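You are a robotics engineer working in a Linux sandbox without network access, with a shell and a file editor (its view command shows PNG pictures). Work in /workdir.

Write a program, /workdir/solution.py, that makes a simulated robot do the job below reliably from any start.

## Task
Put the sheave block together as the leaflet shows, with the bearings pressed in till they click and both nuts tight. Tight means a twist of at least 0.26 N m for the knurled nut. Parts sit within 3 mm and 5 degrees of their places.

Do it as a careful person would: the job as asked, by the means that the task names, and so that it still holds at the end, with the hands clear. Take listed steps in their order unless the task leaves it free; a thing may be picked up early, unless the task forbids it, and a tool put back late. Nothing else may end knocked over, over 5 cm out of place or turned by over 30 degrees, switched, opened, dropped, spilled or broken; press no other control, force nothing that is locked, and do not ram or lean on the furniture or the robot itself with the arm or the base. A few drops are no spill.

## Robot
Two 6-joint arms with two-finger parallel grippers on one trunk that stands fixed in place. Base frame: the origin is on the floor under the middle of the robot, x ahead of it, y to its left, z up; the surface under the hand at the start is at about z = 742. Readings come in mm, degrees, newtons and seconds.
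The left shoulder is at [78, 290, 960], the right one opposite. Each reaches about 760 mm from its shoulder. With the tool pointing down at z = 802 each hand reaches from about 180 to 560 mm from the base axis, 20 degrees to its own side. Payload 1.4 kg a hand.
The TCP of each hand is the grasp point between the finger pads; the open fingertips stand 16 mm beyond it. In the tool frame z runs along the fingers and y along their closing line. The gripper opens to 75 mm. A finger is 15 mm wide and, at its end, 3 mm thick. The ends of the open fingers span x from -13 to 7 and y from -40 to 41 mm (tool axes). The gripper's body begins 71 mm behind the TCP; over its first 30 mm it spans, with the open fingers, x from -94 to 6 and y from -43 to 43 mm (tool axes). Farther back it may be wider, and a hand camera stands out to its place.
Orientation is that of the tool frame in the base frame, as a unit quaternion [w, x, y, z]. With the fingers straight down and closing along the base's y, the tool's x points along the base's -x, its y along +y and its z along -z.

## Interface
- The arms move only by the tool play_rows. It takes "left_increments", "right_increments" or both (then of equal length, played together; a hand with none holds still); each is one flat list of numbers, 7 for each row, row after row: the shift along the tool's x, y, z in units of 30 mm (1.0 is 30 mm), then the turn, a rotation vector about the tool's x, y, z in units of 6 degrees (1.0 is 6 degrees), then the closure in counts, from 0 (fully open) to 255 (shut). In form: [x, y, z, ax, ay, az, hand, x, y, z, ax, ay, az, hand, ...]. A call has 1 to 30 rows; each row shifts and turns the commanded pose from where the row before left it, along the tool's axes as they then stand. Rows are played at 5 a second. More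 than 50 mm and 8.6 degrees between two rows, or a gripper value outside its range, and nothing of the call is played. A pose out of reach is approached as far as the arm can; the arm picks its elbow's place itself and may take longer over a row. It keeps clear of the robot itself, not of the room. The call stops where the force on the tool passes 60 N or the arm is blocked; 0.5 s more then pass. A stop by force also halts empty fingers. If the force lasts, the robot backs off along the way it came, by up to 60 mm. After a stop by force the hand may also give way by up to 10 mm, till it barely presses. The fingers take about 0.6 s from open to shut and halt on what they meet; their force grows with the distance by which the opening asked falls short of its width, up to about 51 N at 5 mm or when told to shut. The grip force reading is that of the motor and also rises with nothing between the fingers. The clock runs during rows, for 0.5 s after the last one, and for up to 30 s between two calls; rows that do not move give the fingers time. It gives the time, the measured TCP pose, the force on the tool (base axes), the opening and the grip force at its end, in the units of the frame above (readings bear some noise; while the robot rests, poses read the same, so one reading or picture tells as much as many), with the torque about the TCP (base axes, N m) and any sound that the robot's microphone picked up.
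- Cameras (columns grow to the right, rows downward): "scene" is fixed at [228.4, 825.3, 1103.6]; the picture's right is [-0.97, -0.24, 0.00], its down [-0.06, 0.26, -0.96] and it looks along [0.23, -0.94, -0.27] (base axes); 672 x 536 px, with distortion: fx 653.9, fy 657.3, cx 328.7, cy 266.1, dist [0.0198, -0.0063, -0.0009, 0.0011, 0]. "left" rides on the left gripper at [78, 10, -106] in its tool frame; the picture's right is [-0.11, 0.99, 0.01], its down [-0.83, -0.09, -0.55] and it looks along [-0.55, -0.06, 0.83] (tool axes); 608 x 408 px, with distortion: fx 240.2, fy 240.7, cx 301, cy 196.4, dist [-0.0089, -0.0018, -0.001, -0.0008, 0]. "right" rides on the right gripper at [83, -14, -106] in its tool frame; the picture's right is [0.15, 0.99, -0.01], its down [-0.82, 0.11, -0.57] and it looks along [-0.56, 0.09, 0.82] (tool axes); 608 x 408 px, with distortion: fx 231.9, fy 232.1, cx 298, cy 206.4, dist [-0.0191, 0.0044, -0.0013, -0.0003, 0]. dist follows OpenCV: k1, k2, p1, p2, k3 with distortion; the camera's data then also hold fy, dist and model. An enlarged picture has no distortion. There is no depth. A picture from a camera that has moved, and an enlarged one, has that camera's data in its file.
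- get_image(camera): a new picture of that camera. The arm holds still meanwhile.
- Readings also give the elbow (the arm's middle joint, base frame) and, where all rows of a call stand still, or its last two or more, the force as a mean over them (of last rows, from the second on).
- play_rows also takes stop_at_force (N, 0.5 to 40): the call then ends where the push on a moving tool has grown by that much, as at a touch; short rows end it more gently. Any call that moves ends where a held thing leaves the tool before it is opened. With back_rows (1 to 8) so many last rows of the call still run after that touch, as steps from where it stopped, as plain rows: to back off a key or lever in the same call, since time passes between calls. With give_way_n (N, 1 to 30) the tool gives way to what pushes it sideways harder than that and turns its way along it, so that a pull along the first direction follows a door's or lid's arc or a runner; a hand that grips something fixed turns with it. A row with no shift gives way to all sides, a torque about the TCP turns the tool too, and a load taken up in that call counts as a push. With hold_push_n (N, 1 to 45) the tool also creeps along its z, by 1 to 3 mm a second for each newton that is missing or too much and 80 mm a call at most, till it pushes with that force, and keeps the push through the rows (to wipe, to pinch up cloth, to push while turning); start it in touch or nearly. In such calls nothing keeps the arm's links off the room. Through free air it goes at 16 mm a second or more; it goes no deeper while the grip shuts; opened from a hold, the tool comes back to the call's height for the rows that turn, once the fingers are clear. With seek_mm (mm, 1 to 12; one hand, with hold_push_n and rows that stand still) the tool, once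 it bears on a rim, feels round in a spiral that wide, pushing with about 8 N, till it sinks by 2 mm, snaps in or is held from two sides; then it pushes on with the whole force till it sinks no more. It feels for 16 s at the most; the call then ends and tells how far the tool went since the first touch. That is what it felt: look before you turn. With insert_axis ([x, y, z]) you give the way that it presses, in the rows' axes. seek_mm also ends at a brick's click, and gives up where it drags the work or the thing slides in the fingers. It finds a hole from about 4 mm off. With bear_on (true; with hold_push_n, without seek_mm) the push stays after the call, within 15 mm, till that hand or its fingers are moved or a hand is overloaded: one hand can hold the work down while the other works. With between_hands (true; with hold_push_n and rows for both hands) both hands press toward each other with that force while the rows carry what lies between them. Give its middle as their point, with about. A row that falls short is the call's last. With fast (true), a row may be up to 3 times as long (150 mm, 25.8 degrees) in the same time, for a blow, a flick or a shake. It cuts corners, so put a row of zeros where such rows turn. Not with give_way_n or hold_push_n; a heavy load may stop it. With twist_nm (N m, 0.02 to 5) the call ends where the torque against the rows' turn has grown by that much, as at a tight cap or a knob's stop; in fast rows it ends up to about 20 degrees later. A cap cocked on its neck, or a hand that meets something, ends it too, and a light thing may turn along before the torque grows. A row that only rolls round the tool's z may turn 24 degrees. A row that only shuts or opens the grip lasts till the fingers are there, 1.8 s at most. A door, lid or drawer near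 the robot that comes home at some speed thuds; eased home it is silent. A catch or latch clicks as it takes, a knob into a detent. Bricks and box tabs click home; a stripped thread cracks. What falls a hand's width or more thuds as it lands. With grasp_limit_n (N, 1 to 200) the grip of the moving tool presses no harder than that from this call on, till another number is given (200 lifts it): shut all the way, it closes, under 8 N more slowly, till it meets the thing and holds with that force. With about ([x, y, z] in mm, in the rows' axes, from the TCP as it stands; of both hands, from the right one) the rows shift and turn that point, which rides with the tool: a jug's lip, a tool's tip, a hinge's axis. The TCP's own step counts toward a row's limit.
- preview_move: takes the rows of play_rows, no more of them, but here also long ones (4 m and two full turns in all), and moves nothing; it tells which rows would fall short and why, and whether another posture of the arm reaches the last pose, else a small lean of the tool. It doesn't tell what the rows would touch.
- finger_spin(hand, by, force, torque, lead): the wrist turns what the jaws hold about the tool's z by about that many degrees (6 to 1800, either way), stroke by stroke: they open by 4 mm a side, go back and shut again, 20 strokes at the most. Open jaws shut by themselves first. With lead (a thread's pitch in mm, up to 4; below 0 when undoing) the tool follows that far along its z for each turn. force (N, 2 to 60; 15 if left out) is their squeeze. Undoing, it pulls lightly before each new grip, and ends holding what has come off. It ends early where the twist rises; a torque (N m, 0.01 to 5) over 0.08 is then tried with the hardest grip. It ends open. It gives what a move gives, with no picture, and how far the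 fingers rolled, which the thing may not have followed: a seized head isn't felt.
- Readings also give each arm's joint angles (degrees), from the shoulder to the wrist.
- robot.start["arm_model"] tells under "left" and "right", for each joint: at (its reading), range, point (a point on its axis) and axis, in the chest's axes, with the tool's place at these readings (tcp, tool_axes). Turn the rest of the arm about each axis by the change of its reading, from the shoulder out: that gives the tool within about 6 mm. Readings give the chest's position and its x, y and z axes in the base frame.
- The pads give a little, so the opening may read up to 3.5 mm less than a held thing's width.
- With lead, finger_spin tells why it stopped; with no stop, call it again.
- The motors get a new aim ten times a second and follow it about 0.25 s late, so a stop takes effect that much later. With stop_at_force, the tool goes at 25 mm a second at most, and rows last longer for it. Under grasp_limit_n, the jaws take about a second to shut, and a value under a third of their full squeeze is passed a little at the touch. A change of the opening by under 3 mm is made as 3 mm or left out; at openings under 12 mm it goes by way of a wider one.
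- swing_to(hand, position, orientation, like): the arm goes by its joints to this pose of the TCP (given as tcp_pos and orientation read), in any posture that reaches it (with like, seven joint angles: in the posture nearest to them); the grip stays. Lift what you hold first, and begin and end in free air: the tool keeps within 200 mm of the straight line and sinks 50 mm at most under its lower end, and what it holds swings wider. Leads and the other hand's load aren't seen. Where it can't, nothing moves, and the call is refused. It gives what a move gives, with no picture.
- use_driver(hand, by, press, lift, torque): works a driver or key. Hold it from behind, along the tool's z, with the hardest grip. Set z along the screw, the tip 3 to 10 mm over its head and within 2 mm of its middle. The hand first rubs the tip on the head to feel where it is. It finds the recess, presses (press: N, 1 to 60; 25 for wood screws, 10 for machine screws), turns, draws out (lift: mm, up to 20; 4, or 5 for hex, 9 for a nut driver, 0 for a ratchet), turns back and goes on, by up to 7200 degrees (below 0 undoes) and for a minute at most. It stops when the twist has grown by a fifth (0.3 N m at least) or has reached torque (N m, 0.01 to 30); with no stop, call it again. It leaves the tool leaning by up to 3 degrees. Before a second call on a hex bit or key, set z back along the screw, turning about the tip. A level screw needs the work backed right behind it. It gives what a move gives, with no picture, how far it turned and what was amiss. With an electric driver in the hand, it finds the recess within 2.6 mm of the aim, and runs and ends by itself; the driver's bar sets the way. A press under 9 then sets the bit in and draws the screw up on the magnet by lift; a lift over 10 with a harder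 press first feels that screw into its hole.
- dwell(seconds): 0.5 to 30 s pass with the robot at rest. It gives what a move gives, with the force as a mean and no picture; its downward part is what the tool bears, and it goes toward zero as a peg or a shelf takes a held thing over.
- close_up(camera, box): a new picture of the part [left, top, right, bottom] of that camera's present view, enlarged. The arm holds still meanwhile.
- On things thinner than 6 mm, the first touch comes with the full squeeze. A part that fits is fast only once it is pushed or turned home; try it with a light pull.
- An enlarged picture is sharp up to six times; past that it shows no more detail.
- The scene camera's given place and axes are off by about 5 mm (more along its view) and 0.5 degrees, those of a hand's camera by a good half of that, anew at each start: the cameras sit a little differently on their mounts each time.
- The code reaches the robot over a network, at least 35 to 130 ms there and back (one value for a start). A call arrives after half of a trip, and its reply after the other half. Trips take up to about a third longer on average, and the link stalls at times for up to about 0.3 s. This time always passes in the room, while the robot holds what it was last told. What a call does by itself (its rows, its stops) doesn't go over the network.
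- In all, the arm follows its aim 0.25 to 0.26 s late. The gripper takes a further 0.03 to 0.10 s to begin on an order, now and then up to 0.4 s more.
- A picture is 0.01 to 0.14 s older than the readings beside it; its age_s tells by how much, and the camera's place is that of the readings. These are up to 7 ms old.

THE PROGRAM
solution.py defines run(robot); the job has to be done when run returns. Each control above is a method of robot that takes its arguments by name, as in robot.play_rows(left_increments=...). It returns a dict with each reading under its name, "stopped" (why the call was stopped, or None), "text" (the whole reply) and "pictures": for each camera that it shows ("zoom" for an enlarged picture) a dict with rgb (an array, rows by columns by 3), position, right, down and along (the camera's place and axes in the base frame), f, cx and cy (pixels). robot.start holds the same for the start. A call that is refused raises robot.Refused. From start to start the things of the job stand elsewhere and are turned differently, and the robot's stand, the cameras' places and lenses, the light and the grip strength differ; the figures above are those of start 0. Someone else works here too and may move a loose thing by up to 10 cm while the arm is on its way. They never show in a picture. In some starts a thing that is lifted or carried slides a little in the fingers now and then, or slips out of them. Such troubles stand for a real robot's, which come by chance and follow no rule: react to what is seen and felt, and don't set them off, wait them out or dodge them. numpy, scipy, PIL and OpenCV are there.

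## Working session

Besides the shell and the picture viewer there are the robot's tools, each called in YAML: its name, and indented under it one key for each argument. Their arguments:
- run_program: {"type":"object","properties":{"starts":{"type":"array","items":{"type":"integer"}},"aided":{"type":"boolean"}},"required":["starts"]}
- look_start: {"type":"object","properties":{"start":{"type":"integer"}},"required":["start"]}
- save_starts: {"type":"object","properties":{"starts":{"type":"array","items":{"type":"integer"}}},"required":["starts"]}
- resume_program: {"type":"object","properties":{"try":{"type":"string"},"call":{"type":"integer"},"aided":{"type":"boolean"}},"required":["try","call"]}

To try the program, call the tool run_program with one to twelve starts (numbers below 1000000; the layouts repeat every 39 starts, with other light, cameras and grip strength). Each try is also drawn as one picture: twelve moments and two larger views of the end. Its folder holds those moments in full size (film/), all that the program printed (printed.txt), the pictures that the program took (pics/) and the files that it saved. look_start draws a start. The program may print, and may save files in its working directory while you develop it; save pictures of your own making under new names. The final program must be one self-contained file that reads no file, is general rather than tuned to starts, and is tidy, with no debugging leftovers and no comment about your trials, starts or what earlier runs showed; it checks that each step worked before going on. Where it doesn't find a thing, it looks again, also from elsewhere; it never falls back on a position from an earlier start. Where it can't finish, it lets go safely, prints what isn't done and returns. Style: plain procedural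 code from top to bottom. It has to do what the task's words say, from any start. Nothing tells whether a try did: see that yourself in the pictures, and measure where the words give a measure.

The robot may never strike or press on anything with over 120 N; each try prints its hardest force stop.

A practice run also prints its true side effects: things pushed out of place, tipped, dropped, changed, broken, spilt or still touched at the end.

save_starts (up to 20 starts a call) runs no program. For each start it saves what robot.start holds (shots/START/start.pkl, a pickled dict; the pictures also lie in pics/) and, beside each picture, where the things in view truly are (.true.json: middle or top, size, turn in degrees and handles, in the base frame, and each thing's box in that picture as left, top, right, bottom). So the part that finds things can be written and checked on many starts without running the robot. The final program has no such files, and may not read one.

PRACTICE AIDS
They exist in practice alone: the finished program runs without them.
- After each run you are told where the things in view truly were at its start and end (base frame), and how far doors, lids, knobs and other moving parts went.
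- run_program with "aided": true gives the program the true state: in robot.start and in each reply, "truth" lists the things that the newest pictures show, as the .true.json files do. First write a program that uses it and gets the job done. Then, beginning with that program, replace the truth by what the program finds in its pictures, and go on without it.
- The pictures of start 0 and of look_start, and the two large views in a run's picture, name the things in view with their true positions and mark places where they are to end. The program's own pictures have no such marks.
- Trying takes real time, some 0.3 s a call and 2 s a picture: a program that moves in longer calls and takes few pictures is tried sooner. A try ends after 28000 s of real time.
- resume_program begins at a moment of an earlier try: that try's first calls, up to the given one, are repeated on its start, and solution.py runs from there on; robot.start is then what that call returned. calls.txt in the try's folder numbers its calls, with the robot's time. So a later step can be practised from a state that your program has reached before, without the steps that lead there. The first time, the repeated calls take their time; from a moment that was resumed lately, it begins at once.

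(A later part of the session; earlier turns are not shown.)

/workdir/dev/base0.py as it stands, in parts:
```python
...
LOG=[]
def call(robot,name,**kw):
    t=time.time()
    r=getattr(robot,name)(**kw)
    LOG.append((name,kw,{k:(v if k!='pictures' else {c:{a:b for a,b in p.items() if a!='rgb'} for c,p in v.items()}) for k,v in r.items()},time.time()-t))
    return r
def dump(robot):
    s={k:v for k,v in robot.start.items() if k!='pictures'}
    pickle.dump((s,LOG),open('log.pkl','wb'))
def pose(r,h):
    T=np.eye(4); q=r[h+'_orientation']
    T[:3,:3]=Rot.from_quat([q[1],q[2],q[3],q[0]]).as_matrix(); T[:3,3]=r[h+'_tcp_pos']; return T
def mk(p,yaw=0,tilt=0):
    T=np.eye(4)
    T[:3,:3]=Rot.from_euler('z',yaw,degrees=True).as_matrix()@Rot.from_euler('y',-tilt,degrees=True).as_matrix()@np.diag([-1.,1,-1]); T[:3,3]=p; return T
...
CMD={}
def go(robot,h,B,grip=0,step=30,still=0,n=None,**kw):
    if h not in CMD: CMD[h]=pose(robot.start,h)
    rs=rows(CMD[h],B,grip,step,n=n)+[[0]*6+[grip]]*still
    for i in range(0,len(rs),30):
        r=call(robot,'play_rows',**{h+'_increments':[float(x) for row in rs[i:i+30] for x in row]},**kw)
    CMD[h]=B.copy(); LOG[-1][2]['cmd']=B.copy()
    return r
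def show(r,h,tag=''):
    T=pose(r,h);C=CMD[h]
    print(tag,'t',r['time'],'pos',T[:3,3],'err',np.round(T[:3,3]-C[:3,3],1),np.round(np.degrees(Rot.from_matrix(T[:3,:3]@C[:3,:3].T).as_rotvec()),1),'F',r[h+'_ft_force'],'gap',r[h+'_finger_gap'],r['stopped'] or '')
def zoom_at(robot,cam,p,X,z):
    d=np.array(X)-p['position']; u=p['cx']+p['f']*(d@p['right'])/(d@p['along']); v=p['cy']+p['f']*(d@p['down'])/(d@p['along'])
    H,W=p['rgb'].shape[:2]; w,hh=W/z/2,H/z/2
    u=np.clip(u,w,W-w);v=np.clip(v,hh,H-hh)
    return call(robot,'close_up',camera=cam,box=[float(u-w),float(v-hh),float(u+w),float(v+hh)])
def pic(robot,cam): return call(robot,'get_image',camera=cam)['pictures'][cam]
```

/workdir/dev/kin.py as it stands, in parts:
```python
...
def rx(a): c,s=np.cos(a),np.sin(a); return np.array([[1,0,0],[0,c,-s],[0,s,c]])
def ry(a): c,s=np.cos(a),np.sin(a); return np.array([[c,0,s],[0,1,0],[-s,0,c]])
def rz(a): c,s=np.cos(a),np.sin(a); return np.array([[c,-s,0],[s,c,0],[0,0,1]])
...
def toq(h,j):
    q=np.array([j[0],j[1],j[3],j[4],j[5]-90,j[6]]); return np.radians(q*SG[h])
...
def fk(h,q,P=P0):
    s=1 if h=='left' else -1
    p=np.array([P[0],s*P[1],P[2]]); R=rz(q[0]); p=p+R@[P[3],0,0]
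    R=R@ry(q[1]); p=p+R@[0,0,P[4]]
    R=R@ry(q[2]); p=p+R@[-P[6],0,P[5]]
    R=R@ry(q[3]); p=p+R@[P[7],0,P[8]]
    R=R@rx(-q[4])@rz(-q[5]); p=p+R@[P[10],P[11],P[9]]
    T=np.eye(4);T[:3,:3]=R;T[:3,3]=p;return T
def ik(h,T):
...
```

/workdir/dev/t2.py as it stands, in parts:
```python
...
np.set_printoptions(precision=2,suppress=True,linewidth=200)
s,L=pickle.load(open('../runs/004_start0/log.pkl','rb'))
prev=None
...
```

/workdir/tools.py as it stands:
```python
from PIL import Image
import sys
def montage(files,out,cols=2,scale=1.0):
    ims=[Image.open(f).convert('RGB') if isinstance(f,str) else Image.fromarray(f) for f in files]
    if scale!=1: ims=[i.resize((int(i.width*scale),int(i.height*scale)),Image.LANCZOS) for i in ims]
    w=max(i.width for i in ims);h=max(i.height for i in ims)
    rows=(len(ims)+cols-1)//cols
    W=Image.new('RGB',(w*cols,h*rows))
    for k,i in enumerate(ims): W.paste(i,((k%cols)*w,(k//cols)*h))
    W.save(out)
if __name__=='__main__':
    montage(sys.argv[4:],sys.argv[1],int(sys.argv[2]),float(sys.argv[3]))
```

View /workdir/v/a.png

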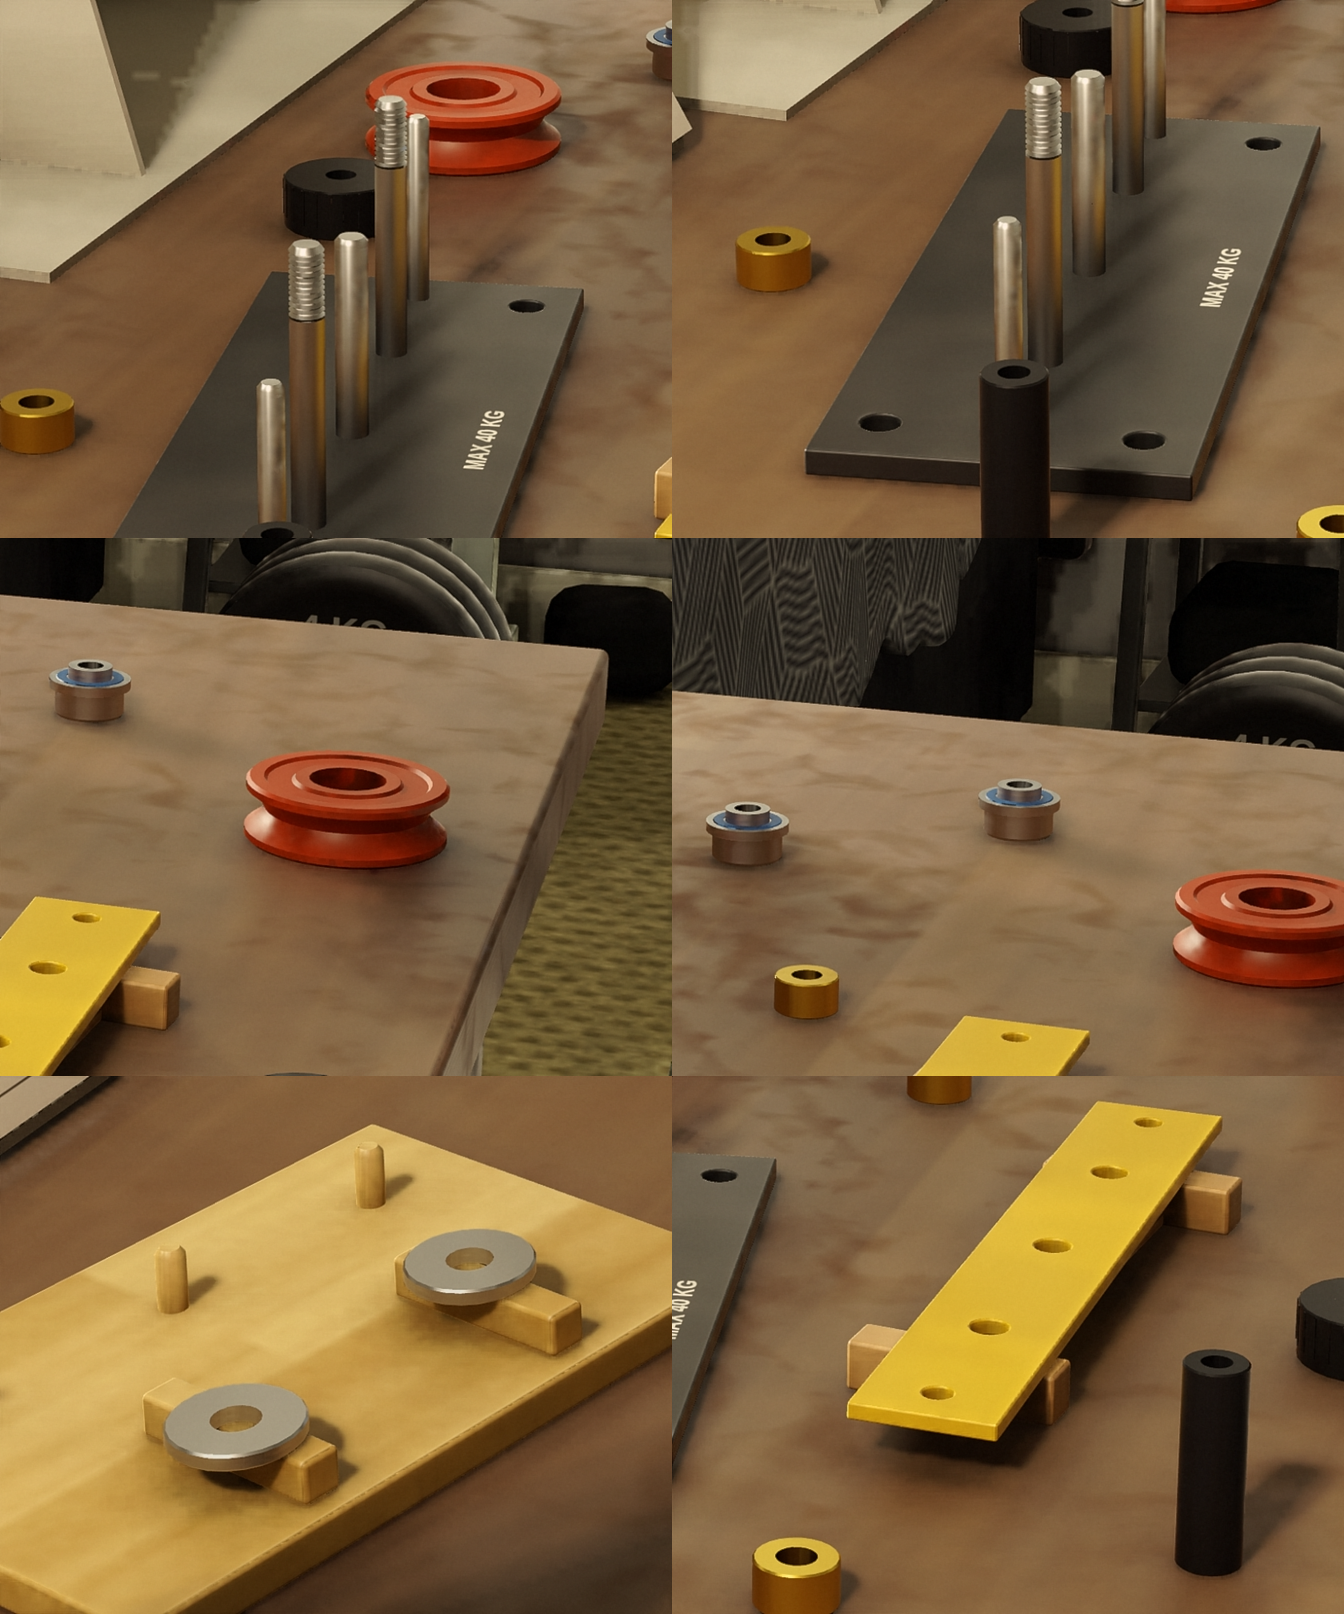

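View /workdir/v/b.png

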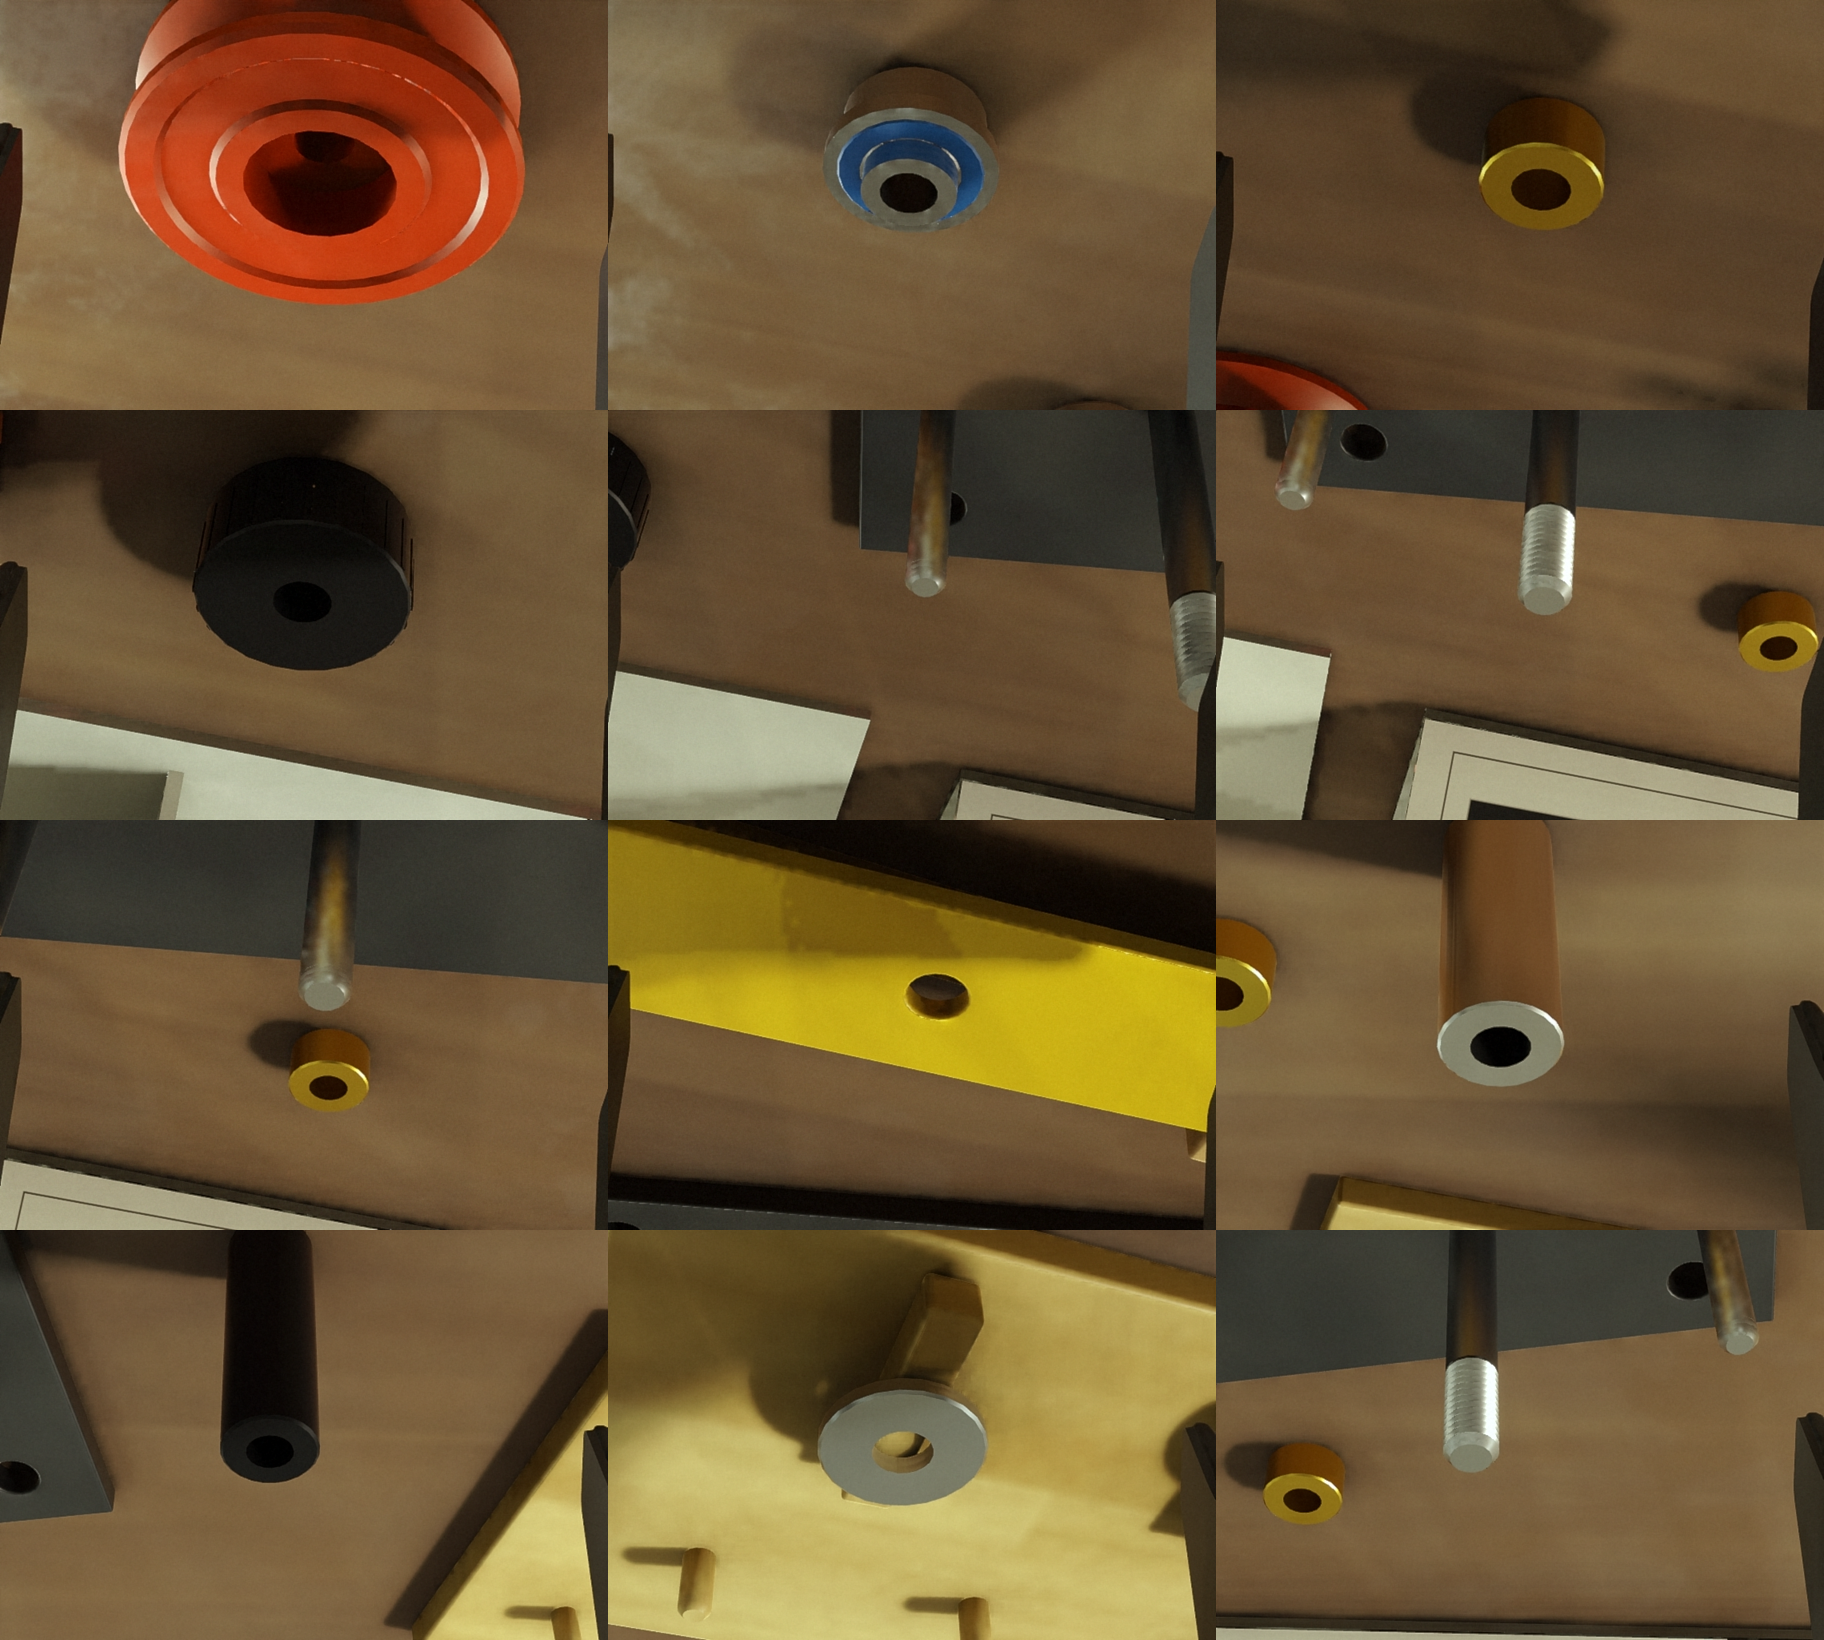

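```bash
cd /workdir && cat > dev/ba0.py <<'E'
from kin import *; from base0 import pose; import pickle,cv2,glob,sys
import scipy.sparse as sp, scipy.sparse.linalg as spl
np.set_printoptions(precision=2,suppress=True,linewidth=200)
run=sys.argv[1]
s,L=pickle.load(open(run+'/log.pkl','rb'))
V=[];last=s
for i,(n,kw,r,t) in enumerate(L):
    if 'time' in r: last=r
    if n=='get_image' and kw['camera']!='scene' and last[kw['camera']+'_finger_gap']>70:
        h=kw['camera'];p=r['pictures'][h]
        im=cv2.imread(f'{run}/pics/{i+1:03d}_{h}.png')
        if im is None: print('missing',i);continue
        V.append(dict(h=h,p=p,im=im,r=last,i=i+1))
print(len(V))
sift=cv2.SIFT_create(1500,contrastThreshold=0.02)
for h in ['left','right']:
    st=np.array([cv2.GaussianBlur(v['im'],(0,0),1).mean(2) for v in V if v['h']==h]); m=(np.median(st,0)<60)
    m[:150]=0; m=cv2.dilate(cv2.morphologyEx(m.astype(np.uint8),cv2.MORPH_CLOSE,np.ones((41,41))),np.ones((15,15)))
    for v in V:
        if v['h']==h:
            k,d=sift.detectAndCompute(cv2.cvtColor(v['im'],cv2.COLOR_BGR2GRAY),(1-m)*255);p=v['p']
            K=np.array([[p['f'],0,p['cx']],[0,p['fy'],p['cy']],[0,0,1]])
            v['x']=cv2.undistortPoints(np.array([a.pt for a in k])[:,None]-0.25+float(sys.argv[2]),K,p['dist'])[:,0]; v['d']=np.sqrt(d/d.sum(1,keepdims=True))
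            v['R']=Rot.from_matrix(np.array([p['right'],p['down'],p['along']]).T).as_matrix(); v['c']=np.array(p['position'])
par={}
def find(a):
    while par.setdefault(a,a)!=a: a=par[a]
    return a
for a in range(len(V)):
    for b in range(a):
        S=V[a]['d']@V[b]['d'].T; j=S.argmax(1); s1=S[np.arange(len(j)),j]; S[np.arange(len(j)),j]=0
        g=np.where((1-s1)<0.55*(1-S.max(1)))[0]
        if len(g)<15: continue
        E,m=cv2.findEssentialMat(V[a]['x'][g],V[b]['x'][j[g]],np.eye(3),cv2.RANSAC,0.99,0.003)
        if m is None or m.sum()<15: continue
        for k in g[m[:,0]>0]: par[find((a,k))]=find((b,j[k]))
tr={}
for k in list(par): tr.setdefault(find(k),[]).append(k)
tr=[t for t in tr.values() if len(t)>=3 and len(set(a for a,_ in t))==len(t)]
X=[];T2=[]
for t in tr:
    A=np.zeros((3,3));B=np.zeros(3)
    for a,k in t:
        d=V[a]['R']@[*V[a]['x'][k],1];d/=np.linalg.norm(d);M=np.eye(3)-np.outer(d,d);A+=M;B+=M@V[a]['c']
    x=np.linalg.solve(A+1e-9*np.eye(3),B)
    if all((V[a]['R'].T@(x-V[a]['c']))[2]>80 for a,k in t) and np.linalg.norm(x)<3000: X.append(x);T2.append(t)
X=np.array(X);ci=np.array([a for t in T2 for a,k in t]);pi=np.array([n for n,t in enumerate(T2) for _ in t]);U=np.array([V[a]['x'][k] for t in T2 for a,k in t])
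print(len(X),len(U))
R=np.array([v['R'] for v in V]);C=np.array([v['c'] for v in V]);R0=R.copy();C0=C.copy();n=len(V)
for it in range(60):
    Y=np.einsum('nji,nj->ni',R[ci],X[pi]-C[ci]);z=Y[:,2];e=(Y[:,:2]/z[:,None]-U)*235
    sg=max(0.5,20*0.85**it); w=1/(1+(e**2).sum(1)/sg**2)**.5/sg*(z>30)
    J=np.zeros((len(U),2,3));J[:,0,0]=J[:,1,1]=1/z;J[:,:,2]=-Y[:,:2]/z[:,None]**2;J=235*J@R[ci].transpose(0,2,1)*w[:,None,None]
    Jr=np.cross(J,(X[pi]-C[ci])[:,None]);D=np.concatenate([-J,Jr,J],2)
    col=np.concatenate([ci[:,None]*6+np.arange(6),6*n+pi[:,None]*3+np.arange(3)],1)[:,None].repeat(2,1)
    A=sp.csr_matrix((D.ravel(),(np.arange(2*len(U)).repeat(9),col.ravel())),shape=(2*len(U),6*n+3*len(X)))
    pw=np.r_[np.tile([1/30**2]*3+[1/.3**2]*3,n),np.zeros(3*len(X))]
    pe=np.r_[np.c_[C-C0,Rot.from_matrix(R@R0.transpose(0,2,1)).as_rotvec()].ravel(),np.zeros(3*len(X))]
    H=A.T@A+sp.diags(pw+1e-5);dx=-spl.spsolve(H.tocsc(),A.T@(e*w[:,None]).ravel()+pw*pe)
    d=dx[:6*n].reshape(n,6);C+=d[:,:3];R=Rot.from_rotvec(d[:,3:]).as_matrix()@R;X+=dx[6*n:].reshape(-1,3)
en=np.linalg.norm(e,axis=1);print(np.median(en),np.bincount(ci[en<1],minlength=n))
for k,v in enumerate(V): v['Rt']=R[k];v['Ct']=C[k];v['n']=(ci[en<1]==k).sum();del v['d']
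pickle.dump((V,X),open('ba.pkl','wb'))
E
cd dev; ls ../runs/005_start0/pics | head -30 | tr '\n' ' '; head -12 ../runs/005_start0/calls.txt; python3 - <<'E'
import pickle
s,L=pickle.load(open('../runs/005_start0/log.pkl','rb'));print(len(L),[l[0] for l in L[:22]])
E
```

```text
000_left.json 000_left.png 000_right.json 000_right.png 000_scene.json 000_scene.png 001_zoom.json 001_zoom.png 002_zoom.json 002_zoom.png 003_zoom.json 003_zoom.png 004_zoom.json 004_zoom.png 005_zoom.json 005_zoom.png 006_zoom.json 006_zoom.png 011_right.json 011_right.png 012_zoom.json 012_zoom.png 013_zoom.json 013_zoom.png 018_right.json 018_right.png 019_zoom.json 019_zoom.png 020_zoom.json 020_zoom.png 1 0.1 s close_up
2 0.1 s close_up
3 0.2 s close_up
4 0.3 s close_up
5 0.4 s close_up
6 0.5 s close_up
7 2.9 s play_rows
8 4.9 s play_rows
9 7.1 s play_rows
10 7.2 s get_image
11 7.3 s close_up
12 7.3 s close_up
224 ['close_up', 'close_up', 'close_up', 'close_up', 'close_up', 'close_up', 'play_rows', 'play_rows', 'play_rows', 'get_image', 'close_up', 'close_up', 'play_rows', 'play_rows', 'play_rows', 'get_image', 'close_up', 'close_up', 'play_rows', 'play_rows', 'play_rows', 'get_image']
```

```bash
cd /workdir/dev && python3 - <<'E'
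s=open('ba0.py').read()
s=s.replace("V=[];last=s","V=[];last=s;F=iter(sorted(glob.glob(run+'/pics/*.png'))[3:])").replace("    if 'time' in r: last=r\n","    if 'time' in r: last=r\n    if r['pictures']: fn=next(F)\n").replace("f'{run}/pics/{i+1:03d}_{h}.png'","fn").replace("i=i+1","i=fn")
open('ba0.py','w').write(s)
E
time python3 ba0.py ../runs/005_start0 0.0 | tail -3;  python3 ba0.py ../runs/005_start0 0.5 | tail -3; cat > t3.py <<'E'
from kin import *; from base0 import pose; import pickle
from scipy.optimize import least_squares
np.set_printoptions(precision=2,suppress=True,linewidth=200)
V,X=pickle.load(open('ba.pkl','rb'))
for v in V:
    print(v['h'][0],v['n'],np.degrees(toq(v['h'],v['r'][v['h']+'_joint angles'])).round(0),v['Ct']-v['c'],np.degrees(Rot.from_matrix(v['Rt']@v['R'].T).as_rotvec()))
E
python3 t3.py | awk 'NR%3==0'
```

```text
2914 14060
0.17026149082126985 [ 39  23  56  65  90  99  87  25  36 133  51 320 255 185 245 149 255 506 211 191 205  54   0  75 229 525 192 260 149 136 411 182 221 345  29  91  95 328  28  73 102  91 262 337  89 574 189  35 185
 349 172  80 191 440 165 239  97  36 121 115 198  97 168 115 190 234 299  85 267  94 266 404]
Still running in the background as job /tmp/bash_jobs.1000/6f669c7293fb (pid 1599).
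real	8m42.:00s
user	9m26.293s
sys	0m11.455s
```

```bash
kill -- -$(cat /tmp/bash_jobs.1000/6f669c7293fb/pid); cd /workdir/dev; cat > t3.py <<'E'
from kin import *; from base0 import pose; import pickle
from scipy.optimize import least_squares
np.set_printoptions(precision=2,suppress=True,linewidth=200)
V,X=pickle.load(open('ba.pkl','rb'))
for v in V:
    print(v['h'][0],v['n'],np.degrees(toq(v['h'],v['r'][v['h']+'_joint angles'])).round(0),v['Ct']-v['c'],np.degrees(Rot.from_matrix(v['Rt']@v['R'].T).as_rotvec()))
E
python3 t3.py | awk 'NR%3==0'
```

```text
r 56 [ 18.  26. 120.  19.  -4. -17.] [ 0.33  1.43 -2.58] [-1.73  0.23 -1.08]
r 99 [ 31.  42.  77.  48.  -7. -30.] [ 3.07  1.25 -2.02] [-1.82 -0.09 -0.9 ]
r 36 [  37.   42.   71.   74.  -21. -110.] [ 2.24 -1.49 -4.24] [-1.62 -0.89  0.1 ]
r 320 [ 54.  19.  90.  58.  -7. -32.] [ 1.65  3.68 -0.2 ] [-1.59 -1.02 -1.01]
r 245 [31. 15. 90. 71.  2. 34.] [-1.77  1.54  2.38] [-1.94 -0.17 -0.72]
r 506 [ 40.  40.  75.  64.  -0. -28.] [ 2.62  2.6  -1.9 ] [-1.83 -0.61 -0.66]
r 205 [21. 34. 72. 68.  3. 22.] [-0.08  1.53  1.25] [-1.89  0.29 -0.66]
r 75 [ 28.  23.  78.  81. -19. -97.] [ 2.48 -4.76 -3.07] [-1.72 -0.44 -0.38]
r 192 [-12.   8. 117.  54.  -1. -43.] [-1.56 -2.62 -2.08] [-1.34  1.17 -0.22]
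r 136 [ 12.  18.  87.  72.  -6. -65.] [ 0.93 -3.83 -3.52] [-1.7   0.27 -0.58]
r 221 [ 27.  10. 107.  48.  14.  42.] [-2.52  0.17  2.69] [-2.16  0.02 -0.98]
r 91 [ 7. 23. 78. 68. 16. 54.] [-3.39 -1.03  2.13] [-1.95  0.86 -0.92]
l 28 [-12.  12. 130.  23.   3.  11.] [-0.25 -0.29  1.27] [-0.2   0.21  2.35]
l 91 [-33.  41.  78.  48.   8.  32.] [-2.02 -1.53 -1.22] [0.24 0.26 2.5 ]
l 89 [ 10.  14. 115.  32.  -3. -10.] [-0.23 -1.65  1.73] [-0.59  0.23  2.32]
l 35 [-34.  47.  64.  47. -12. -28.] [-3.53  4.54 -1.92] [0.64 1.27 2.53]
l 172 [-42.  24.  82.  51.  18.  37.] [-3.   -1.71 -2.5 ] [-0.37  0.23  2.29]
l 440 [-33.  21.  78.  78.   9.  75.] [ 1.63 -4.31  0.  ] [ 0.67 -0.22  2.62]
l 97 [ -0.  19. 107.  35.  11.  28.] [ 2.77 -4.34  0.7 ] [-0.66 -0.16  2.05]
l 115 [-46.  43.  58.  73.   4.  34.] [-3.77 -1.31 -1.22] [ 0.97 -0.08  2.58]
l 168 [-14.  36.  64.  81.   4.  87.] [ 6.08 -6.19  0.5 ] [0.81 0.05 2.24]
l 234 [-22.  15.  89.  61. -12. -38.] [-2.5   4.85  2.43] [0.5  1.03 2.61]
l 267 [-12. -14. 123.  58.   7.  33.] [ 0.54 -1.05  1.85] [-0.1  -0.09  2.56]
l 404 [-11.  -1. 130.  53.  -5.  82.] [ 6.34 -0.59  1.23] [1.1  0.52 2.58]
```

```bash
cd /workdir/dev; cat > t4.py <<'E'
from kin import *; from base0 import pose; import pickle
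from scipy.optimize import least_squares
np.set_printoptions(precision=2,suppress=True,linewidth=200)
V,X=pickle.load(open('ba.pkl','rb')); V=[v for v in V if v['n']>60]
def se3(x):
    T=np.eye(4);T[:3,:3]=Rot.from_rotvec(np.radians(x[3:6])).as_matrix();T[:3,3]=x[:3];return T
def frames(h,q):
    s=1 if h=='left' else -1
    p=np.array([60,s*300,960.]); R=rz(q[0]); P=[p];A=[R[:,2]];p=p+R@[20,0,0];P+=[p];A+=[R[:,1]]*3
    R=R@ry(q[1]); p=p+R@[0,0,264];P+=[p]
    R=R@ry(q[2]); p=p+R@[-60,0,245];P+=[p]
    R=R@ry(q[3]); p=p+R@[0,0,74];P+=[p,p];A+=[-R[:,0]]
    R=R@rx(-q[4])@rz(-q[5]);A+=[-R[:,2]]
    return np.array(P),np.array(A),R
def grav(h,q):
    P,A,R=frames(h,q)
    M=[(1,1.2,(P[1]+P[2])/2),(2,1.0,(P[2]+P[3])/2),(3,.45,(P[3]+P[4])/2),(4,.4,P[4]),(5,.7,P[4]+R@[10,0,80])]
    t=np.zeros(6)
    for k,m,c in M:
        for j in range(k+1): t[j]+=A[j]@np.cross((c-P[j])/1000,[0,0,-9.81*m])
    return t
for v in V:
    h=v['h'];T=pose(v['r'],h);C=np.eye(4);C[:3,:3]=v['R'];C[:3,3]=v['c'];v['M']=np.linalg.inv(T)@C
M={}
for h in['left','right']:
    m=np.mean([v['M'] for v in V if v['h']==h],0);m[:3,:3]=Rot.from_matrix(m[:3,:3]).as_matrix();M[h]=m
for v in V:
    h=v['h'];C=np.eye(4);C[:3,:3]=v['R'];C[:3,3]=v['c'];v['q']=ik(h,C@np.linalg.inv(M[h]));v['g']=grav(h,v['q']);v['e']=np.degrees(ik(h,v['r']['cmd'])-v['q'])
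names=['off','cam','base','comp','lash','gain','fric']
def fit(use,verbose=False):
    def res(x):
        G=se3(x[:6]);out=[]
        for v in V:
            h=v['h'];k=0 if h=='left' else 1
            p={n:np.zeros(6) for n in names}
            for i,n in enumerate(use): p[n]=x[7+12*i+6*k:][:6]
            q=v['q']+np.radians(p['off']+p['comp']*v['g']+p['lash']*np.tanh(v['e']/.1)+p['gain']*v['q']+p['fric']*np.tanh(v['g']/.05))
            T=se3(p['base'])@fk(h,q)@M[h]@se3(p['cam'])
            c=G[:3,:3]@((v['Ct']-[400,0,900])*(1+x[6]/100))+[400,0,900]+G[:3,3]
            out.append(np.r_[T[:3,3]-c,4*np.degrees(Rot.from_matrix(T[:3,:3]@(G[:3,:3]@v['Rt']).T).as_rotvec())])
        return np.r_[np.ravel(out),x*.03]
    r=least_squares(res,np.zeros(7+12*len(use)),max_nfev=6);E=r.fun[:6*len(V)].reshape(-1,6)/[1,1,1,4,4,4]
    print(use,E.std(0))
    if verbose:
        print(r.x[:7])
        for i,n in enumerate(use): print('   ',n,r.x[7+12*i:][:6],r.x[13+12*i:][:6])
fit(['off','cam'],1);fit(['off','cam','base'],1);fit(['off','cam','comp'],1);fit(['off','cam','comp','base']);fit(['off','cam','comp','lash'],1);fit(['off','cam','comp','lash','base','gain','fric'],1)
E
time python3 t4.py
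```

```text
['off', 'cam'] [0.55 0.78 0.57 0.11 0.14 0.16]
[-3.34 -1.1   1.79 -0.48  0.41  0.74 -0.67]
    off [-0.12  0.28  0.29  0.16  0.21  2.15] [ 0.48  0.46 -0.41  1.22 -2.14 -0.26]
    cam [-0.59 -0.29 -5.41  0.    0.68 -0.97] [ 0.03  3.78  0.7   0.12  0.17 -0.01]
['off', 'cam', 'base'] [0.57 0.76 0.54 0.09 0.14 0.16]
[-0.15 -0.08  0.27 -0.54  0.58  0.71 -0.61]
    off [0.54 0.45 0.31 0.12 0.18 2.2 ] [ 1.29  0.28 -0.5   1.25 -2.14 -0.31]
    cam [-0.61 -0.27 -5.46  0.04  0.68 -0.95] [ 0.07  3.53  0.98  0.08  0.16 -0.04]
    base [ 0.42  0.84 -0.42 -0.09 -0.03 -0.71] [-0.26 -0.76  0.16 -0.14  0.44 -0.81]
['off', 'cam', 'comp'] [0.54 0.71 0.42 0.08 0.08 0.15]
[-4.18 -1.1   0.56 -0.47  0.4   0.75 -0.73]
    off [-0.17 -0.27  0.22  0.18  0.14  2.18] [ 0.55 -0.12 -0.44  1.19 -2.14 -0.32]
    cam [-0.6  -1.65 -3.87 -0.08  0.76 -0.95] [ 0.04  2.73  2.    0.08  0.18 -0.  ]
    comp [ -0.     0.05   0.03   0.54   1.53 -11.94] [  0.     0.05   0.04   0.47   1.66 -10.17]
['off', 'cam', 'comp', 'base'] [0.55 0.69 0.4  0.05 0.08 0.15]
['off', 'cam', 'comp', 'lash'] [0.41 0.47 0.37 0.07 0.07 0.08]
[-3.75 -0.96 -0.08 -0.46  0.48  0.75 -0.93]
    off [-0.12 -0.07  0.11  0.16  0.13  2.24] [ 0.58  0.09 -0.59  1.17 -2.1  -0.37]
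    cam [-0.64 -1.66 -3.61 -0.06  0.72 -0.88] [ 0.09  2.88  2.35  0.07  0.2  -0.03]
    comp [-0.    0.04  0.04  0.52  1.33 -2.11] [-0.    0.05  0.05  0.48  1.16 -5.22]
    lash [-0.16 -0.02 -0.02 -0.03 -0.04 -0.04] [-0.17 -0.04 -0.01 -0.04 -0.07 -0.04]
['off', 'cam', 'comp', 'lash', 'base', 'gain', 'fric'] [0.37 0.44 0.36 0.04 0.05 0.07]
[-0.32 -0.03 -0.67 -0.27  0.48  1.28 -0.81]
    off [1.41 0.18 0.09 0.27 0.19 2.26] [ 0.92 -0.05 -0.75  1.01 -2.15 -0.37]
    cam [-0.66 -1.79 -3.29 -0.18  0.69 -0.88] [ 0.09  2.49  2.63  0.07  0.17 -0.06]
    comp [ 0.    0.02  0.02  0.22 -1.59 -0.07] [ 0.    0.07  0.11  0.44  1.45 -0.02]
    lash [-0.17 -0.02 -0.01 -0.01 -0.08 -0.04] [-0.15 -0.03 -0.01 -0.05 -0.06 -0.06]
    base [ 0.47  0.01 -0.01  0.07 -0.29 -0.99] [-0.15  0.03  0.68  0.18  0.26  0.21]
    gain [ 0.06  0.19  0.02 -0.04 -1.53  0.01] [-0.09 -0.11  0.26  0.15  0.22  0.05]
    fric [ 0.    0.18  0.09  0.11 -0.02 -1.7 ] [-0.   -0.05 -0.75  0.05  0.02 -0.63]
real	0m12.017s
user	0m15.064s
sys	0m0.071s
```

```bash
cd /workdir
cat >> dev/kin.py <<'E'
def frames(h,q):
    s=1 if h=='left' else -1
    p=np.array([60,s*300,960.]); R=rz(q[0]); P=[p];A=[R[:,2]];p=p+R@[20,0,0];P+=[p];A+=[R[:,1]]*3
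    R=R@ry(q[1]); p=p+R@[0,0,264];P+=[p]
    R=R@ry(q[2]); p=p+R@[-60,0,245];P+=[p]
    R=R@ry(q[3]); p=p+R@[0,0,74];P+=[p,p];A+=[-R[:,0]]
    R=R@rx(-q[4])@rz(-q[5]);A+=[-R[:,2]]
    return np.array(P),np.array(A),R
def jac(h,q):
    P,A,R=frames(h,q); t=fk(h,q)[:3,3]
    return np.r_[np.cross(A,t-P).T,A.T]
def readq(r,h):
    q0=toq(h,r[h+'_joint angles']);T=fk(h,q0);o=r[h+'_orientation'];R=Rot.from_quat([*o[1:],o[0]]).as_matrix()
    w=np.array([10]*3+[1100]*3);e=np.r_[r[h+'_tcp_pos']-T[:3,3],Rot.from_matrix(R@T[:3,:3].T).as_rotvec()]
    return q0+np.linalg.lstsq(np.r_[jac(h,q0)*w[:,None],np.eye(6)*1100],np.r_[e*w,np.zeros(6)],rcond=None)[0]
E
cat dev/base0.py dev/kin.py > solution.py; cat >> solution.py <<'E'
def swing(robot,h,T):
    o=Rot.from_matrix(T[:3,:3]).as_quat()
    r=call(robot,'swing_to',hand=h,position=T[:3,3].tolist(),orientation=[float(o[3]),*map(float,o[:3])]);CMD[h]=T.copy();LOG[-1][2]['cmd']=T.copy();return r
def run(robot):
    sc=robot.start['pictures']['scene']
    swing(robot,'left',mk([400,330,900],0,0)); 
    zoom_at(robot,'scene',sc,[430,330,930],3.5);zoom_at(robot,'scene',sc,[400,330,1000],1.5)
    go(robot,'left',mk([400,330,900],80,0),grip=170);zoom_at(robot,'scene',sc,[400,330,930],3.5);zoom_at(robot,'scene',sc,[400,330,1000],1.5)
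    go(robot,'left',mk([300,400,830],0,10),grip=170);p=pic(robot,'left');zoom_at(robot,'left',p,[300,400,822],6)
    go(robot,'left',CMD['left'],grip=255,still=2);zoom_at(robot,'left',p,[300,400,822],6)
    go(robot,'left',mk([250,400,1000]))
    h='right'
    r=swing(robot,h,mk([470,-60,950],0,18))
    r=go(robot,h,mk([470,-60,860],0,18))
    for j in range(6):
        q=readq(r,h); r=go(robot,h,fk(h,q),still=2); q=readq(r,h)
        st=[.1,.2,.2,.12,.12,.12][j]
        for k in list(range(2,14))+list(range(6,-7,-1)):
            c=q.copy();c[j]+=np.radians(st*k)
            r=go(robot,h,fk(h,c),still=2); LOG[-1][2]['j']=j
    dump(robot)
E
```

```text
(no output)
```

run_program:
  starts: [39]

```text
start 39: the program ran to its end; ended at 195 s after 170 calls; force stops 0; side effects: none; picture: runs/006_start39/film.png
truly, at the start (base frame, mm): pulley wall plate middle [467.0, -6.0, 778.0], turned -85.0 degrees; cover plate middle [352.0, -48.0, 756.0], turned -97.0 degrees; steel pillar middle [366.0, 241.0, 765.0], turned -61.0 degrees; brass spacer middle [543.0, 3.0, 747.0], turned 37.0 degrees; brass spacer middle [378.0, 120.0, 747.0], turned -159.0 degrees; pulley sheave middle [282.0, -273.0, 751.0], turned 160.0 degrees; keeper roller middle [299.0, 81.0, 764.0], turned -18.0 degrees; thick washer middle [515.0, 295.0, 759.0], turned -133.0 degrees; brass spacer middle [405.0, -195.0, 747.0], turned 60.0 degrees; brass spacer middle [389.0, 190.0, 747.0], turned -15.0 degrees; pulley sheave middle [499.0, -243.0, 751.0], turned 178.0 degrees; keeper roller middle [441.0, 140.0, 764.0], turned 18.0 degrees; thick washer middle [500.0, 233.0, 759.0], turned -120.0 degrees; flanged bearing middle [370.0, -381.0, 750.0], turned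 72.0 degrees; knurled nut middle [516.0, -169.0, 749.0], turned 35.0 degrees; flanged bearing middle [449.0, -333.0, 750.0], turned 56.0 degrees
truly, at the end (base frame, mm): pulley wall plate middle [467.0, -6.0, 778.0], turned -85.0 degrees; cover plate middle [352.0, -48.0, 756.0], turned -97.0 degrees; steel pillar middle [366.0, 241.0, 765.0], turned -61.0 degrees; brass spacer middle [543.0, 3.0, 747.0], turned 37.0 degrees; brass spacer middle [378.0, 120.0, 747.0], turned -159.0 degrees; keeper roller middle [299.0, 81.0, 764.0], turned -18.0 degrees; thick washer middle [515.0, 295.0, 759.0], turned -133.0 degrees; brass spacer middle [389.0, 190.0, 747.0], turned -15.0 degrees; pulley sheave middle [499.0, -243.0, 751.0], turned 178.0 degrees; keeper roller middle [441.0, 140.0, 764.0], turned 18.0 degrees; thick washer middle [500.0, 233.0, 759.0], turned -120.0 degrees; knurled nut middle [516.0, -169.0, 749.0], turned 35.0 degrees; knurled nut middle [276.0, -36.0, 749.0], turned 1.0 degrees; cover rest middle [351.0, -52.0, 748.0], turned -101.0 degrees; leaflet middle [712.0, 123.0, 875.0], turned -96.0 degrees; leaflet middle [654.0, -320.0, 875.0], turned 85.0 degrees
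```

```bash
cd /workdir/dev; cat > t5.py <<'E'
from kin import *; import pickle,glob
np.set_printoptions(precision=2,suppress=True,linewidth=220)
s,L=pickle.load(open(glob.glob('../runs/*start39/log.pkl')[0],'rb'));h='right'
for j in range(6):
    R=[r for n,kw,r,t in L if r.get('j')==j]
    Q=np.degrees([readq(r,h) for r in R]);C=np.degrees([ik(h,r['cmd']) for r in R])
    tau=np.array([jac(h,readq(r,h)).T@np.r_[np.array(r[h+'_ft_force'])/1000,r[h+'_moment']] for r in R])
    print(j,'q',Q[:,j]-Q[0,j]);print('  c-q',(C-Q)[:,j]);print('  others',np.ptp(Q,axis=0),'fit',np.polyfit(np.radians(C-Q)[:,j],tau[:,j],1),'tau sd',tau.std(0))
s,L=pickle.load(open('../runs/005_start0/log.pkl','rb'))
for h in ['left','right']:
    R=[r for n,kw,r,t in L if 'cmd' in r and h+'_increments' in kw]
    Q=np.array([readq(r,h) for r in R]);C=np.array([ik(h,r['cmd']) for r in R])
    tau=np.array([jac(h,readq(r,h)).T@np.r_[np.array(r[h+'_ft_force'])/1000,r[h+'_moment']] for r in R])
    print(h,[np.polyfit((C-Q)[:,j],tau[:,j],1) for j in range(6)]);print(np.degrees(np.percentile(C-Q,[15,85],axis=0)))
E
python3 t5.py; cd ..; python3 tools.py v/a.png 2 1 runs/*start39/pics/*zoom.png
```

```text
0 q [ 0.   -0.04  0.02  0.1   0.17  0.24  0.34  0.42  0.65  0.71  0.76  0.78  0.51  0.47  0.42  0.33  0.34  0.14  0.12  0.08  0.06 -0.1  -0.31 -0.38 -0.47]
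  c-q [ 0.08  0.21  0.25  0.28  0.31  0.33  0.33  0.36  0.22  0.26  0.32  0.4  -0.03 -0.09 -0.14 -0.16 -0.27 -0.17 -0.24 -0.31 -0.38 -0.32 -0.22 -0.24 -0.25]
  others [1.25 0.05 0.05 0.06 0.1  0.19] fit [-37.83   0.  ] tau sd [0.28 0.27 0.42 0.32 0.1  0.04]
1 q [ 0.    0.    0.01  0.37  0.54  0.55  0.75  0.73  1.17  1.17  1.29  1.58  1.54  1.53  1.48  1.48  1.49  1.23  0.91  0.89  0.47  0.47  0.33 -0.2  -0.2 ]
  c-q [ 0.4   0.6   0.79  0.63  0.66  0.85  0.85  1.07  0.83  1.03  1.11  1.02 -0.34 -0.54 -0.68 -0.88 -1.09 -1.03 -0.91 -1.09 -0.87 -1.07 -1.13 -0.8  -1.  ]
  others [0.24 1.78 0.44 0.54 0.17 0.1 ] fit [-25.73  -0.02] tau sd [0.27 0.51 0.52 0.47 0.1  0.06]
2 q [ 0.    0.54  0.64  1.39  1.4   1.43  1.86  1.87  1.89  1.9   1.89  2.4   1.35  0.96  0.77  0.62  0.37  0.11 -0.02 -0.6  -0.59 -0.6  -0.74 -0.91 -1.45]
  c-q [ 0.17 -0.17 -0.07 -0.62 -0.43 -0.26 -0.48 -0.3  -0.11  0.07  0.28 -0.02 -0.37 -0.18 -0.2  -0.25 -0.2  -0.13 -0.21  0.17 -0.03 -0.23 -0.29 -0.32  0.02]
  others [0.17 0.08 3.85 0.64 0.09 0.07] fit [-58.33   0.21] tau sd [0.25 0.52 0.84 0.59 0.09 0.05]
3 q [ 0.    0.29  0.27  0.28  0.28  0.4   0.37  0.37  0.42  0.58  1.01  1.02  0.99  1.01  1.01  0.58  0.59  0.59  0.39  0.41  0.19  0.19  0.13  0.09 -0.09]
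  c-q [ 0.25  0.07  0.21  0.33  0.44  0.45  0.59  0.71  0.79  0.75  0.43  0.55 -0.26 -0.4  -0.52 -0.21 -0.35 -0.47 -0.38 -0.52 -0.42 -0.54 -0.6  -0.69 -0.62]
  others [0.18 0.08 0.7  1.11 0.12 0.08] fit [-44.26   0.14] tau sd [0.18 0.41 0.73 0.54 0.07 0.06]
4 q [ 0.    0.24  0.24  0.23  0.23  0.38  0.38  0.38  0.68  0.68  0.86  0.84  0.8   0.81  0.6   0.6   0.6   0.6   0.6   0.48  0.47 -0.01 -0.01 -0.14 -0.13]
  c-q [ 0.25  0.13  0.25  0.38  0.5   0.47  0.59  0.71  0.53  0.65  0.59  0.73 -0.06 -0.19 -0.11 -0.23 -0.35 -0.47 -0.59 -0.59 -0.7  -0.34 -0.46 -0.45 -0.58]
  others [0.21 0.06 0.12 0.21 0.99 0.07] fit [-4.22 -0.03] tau sd [0.23 0.46 0.73 0.5  0.09 0.05]
5 q [ 0.    0.22  0.22  0.22  0.25  0.46  0.54  0.55  0.55  0.92  0.92  0.92  0.93  0.68  0.68  0.68  0.68  0.49  0.4   0.42  0.42  0.26  0.26 -0.37 -0.37]
  c-q [ 0.24  0.14  0.26  0.38  0.47  0.38  0.42  0.53  0.65  0.4   0.52  0.64 -0.21 -0.08 -0.2  -0.32 -0.44 -0.37 -0.4  -0.54 -0.66 -0.62 -0.74 -0.23 -0.35]
  others [0.18 0.04 0.04 0.05 0.2  1.3 ] fit [-6.17  0.  ] tau sd [0.24 0.42 0.59 0.39 0.08 0.07]
left [array([-20.56,   0.09]), array([8.16, 0.28]), array([-62.36,   0.62]), array([29.74,  0.4 ]), array([0.43, 0.  ]), array([-9.27, -0.01])]
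[[-0.29 -1.14 -1.06 -0.73 -0.53 -0.56]
 [ 0.57  0.72  1.06  0.83  0.41  0.47]]
right [array([-50.11,  -0.1 ]), array([-4.42, -0.  ]), array([-82.7 ,  -0.49]), array([-16.49,   0.3 ]), array([-5.3,  0. ]), array([-6.69, -0.02])]
[[-0.36 -0.71 -1.21 -0.23 -0.41 -0.54]
 [ 0.58  0.95  0.44  1.67  0.47  0.52]]
```

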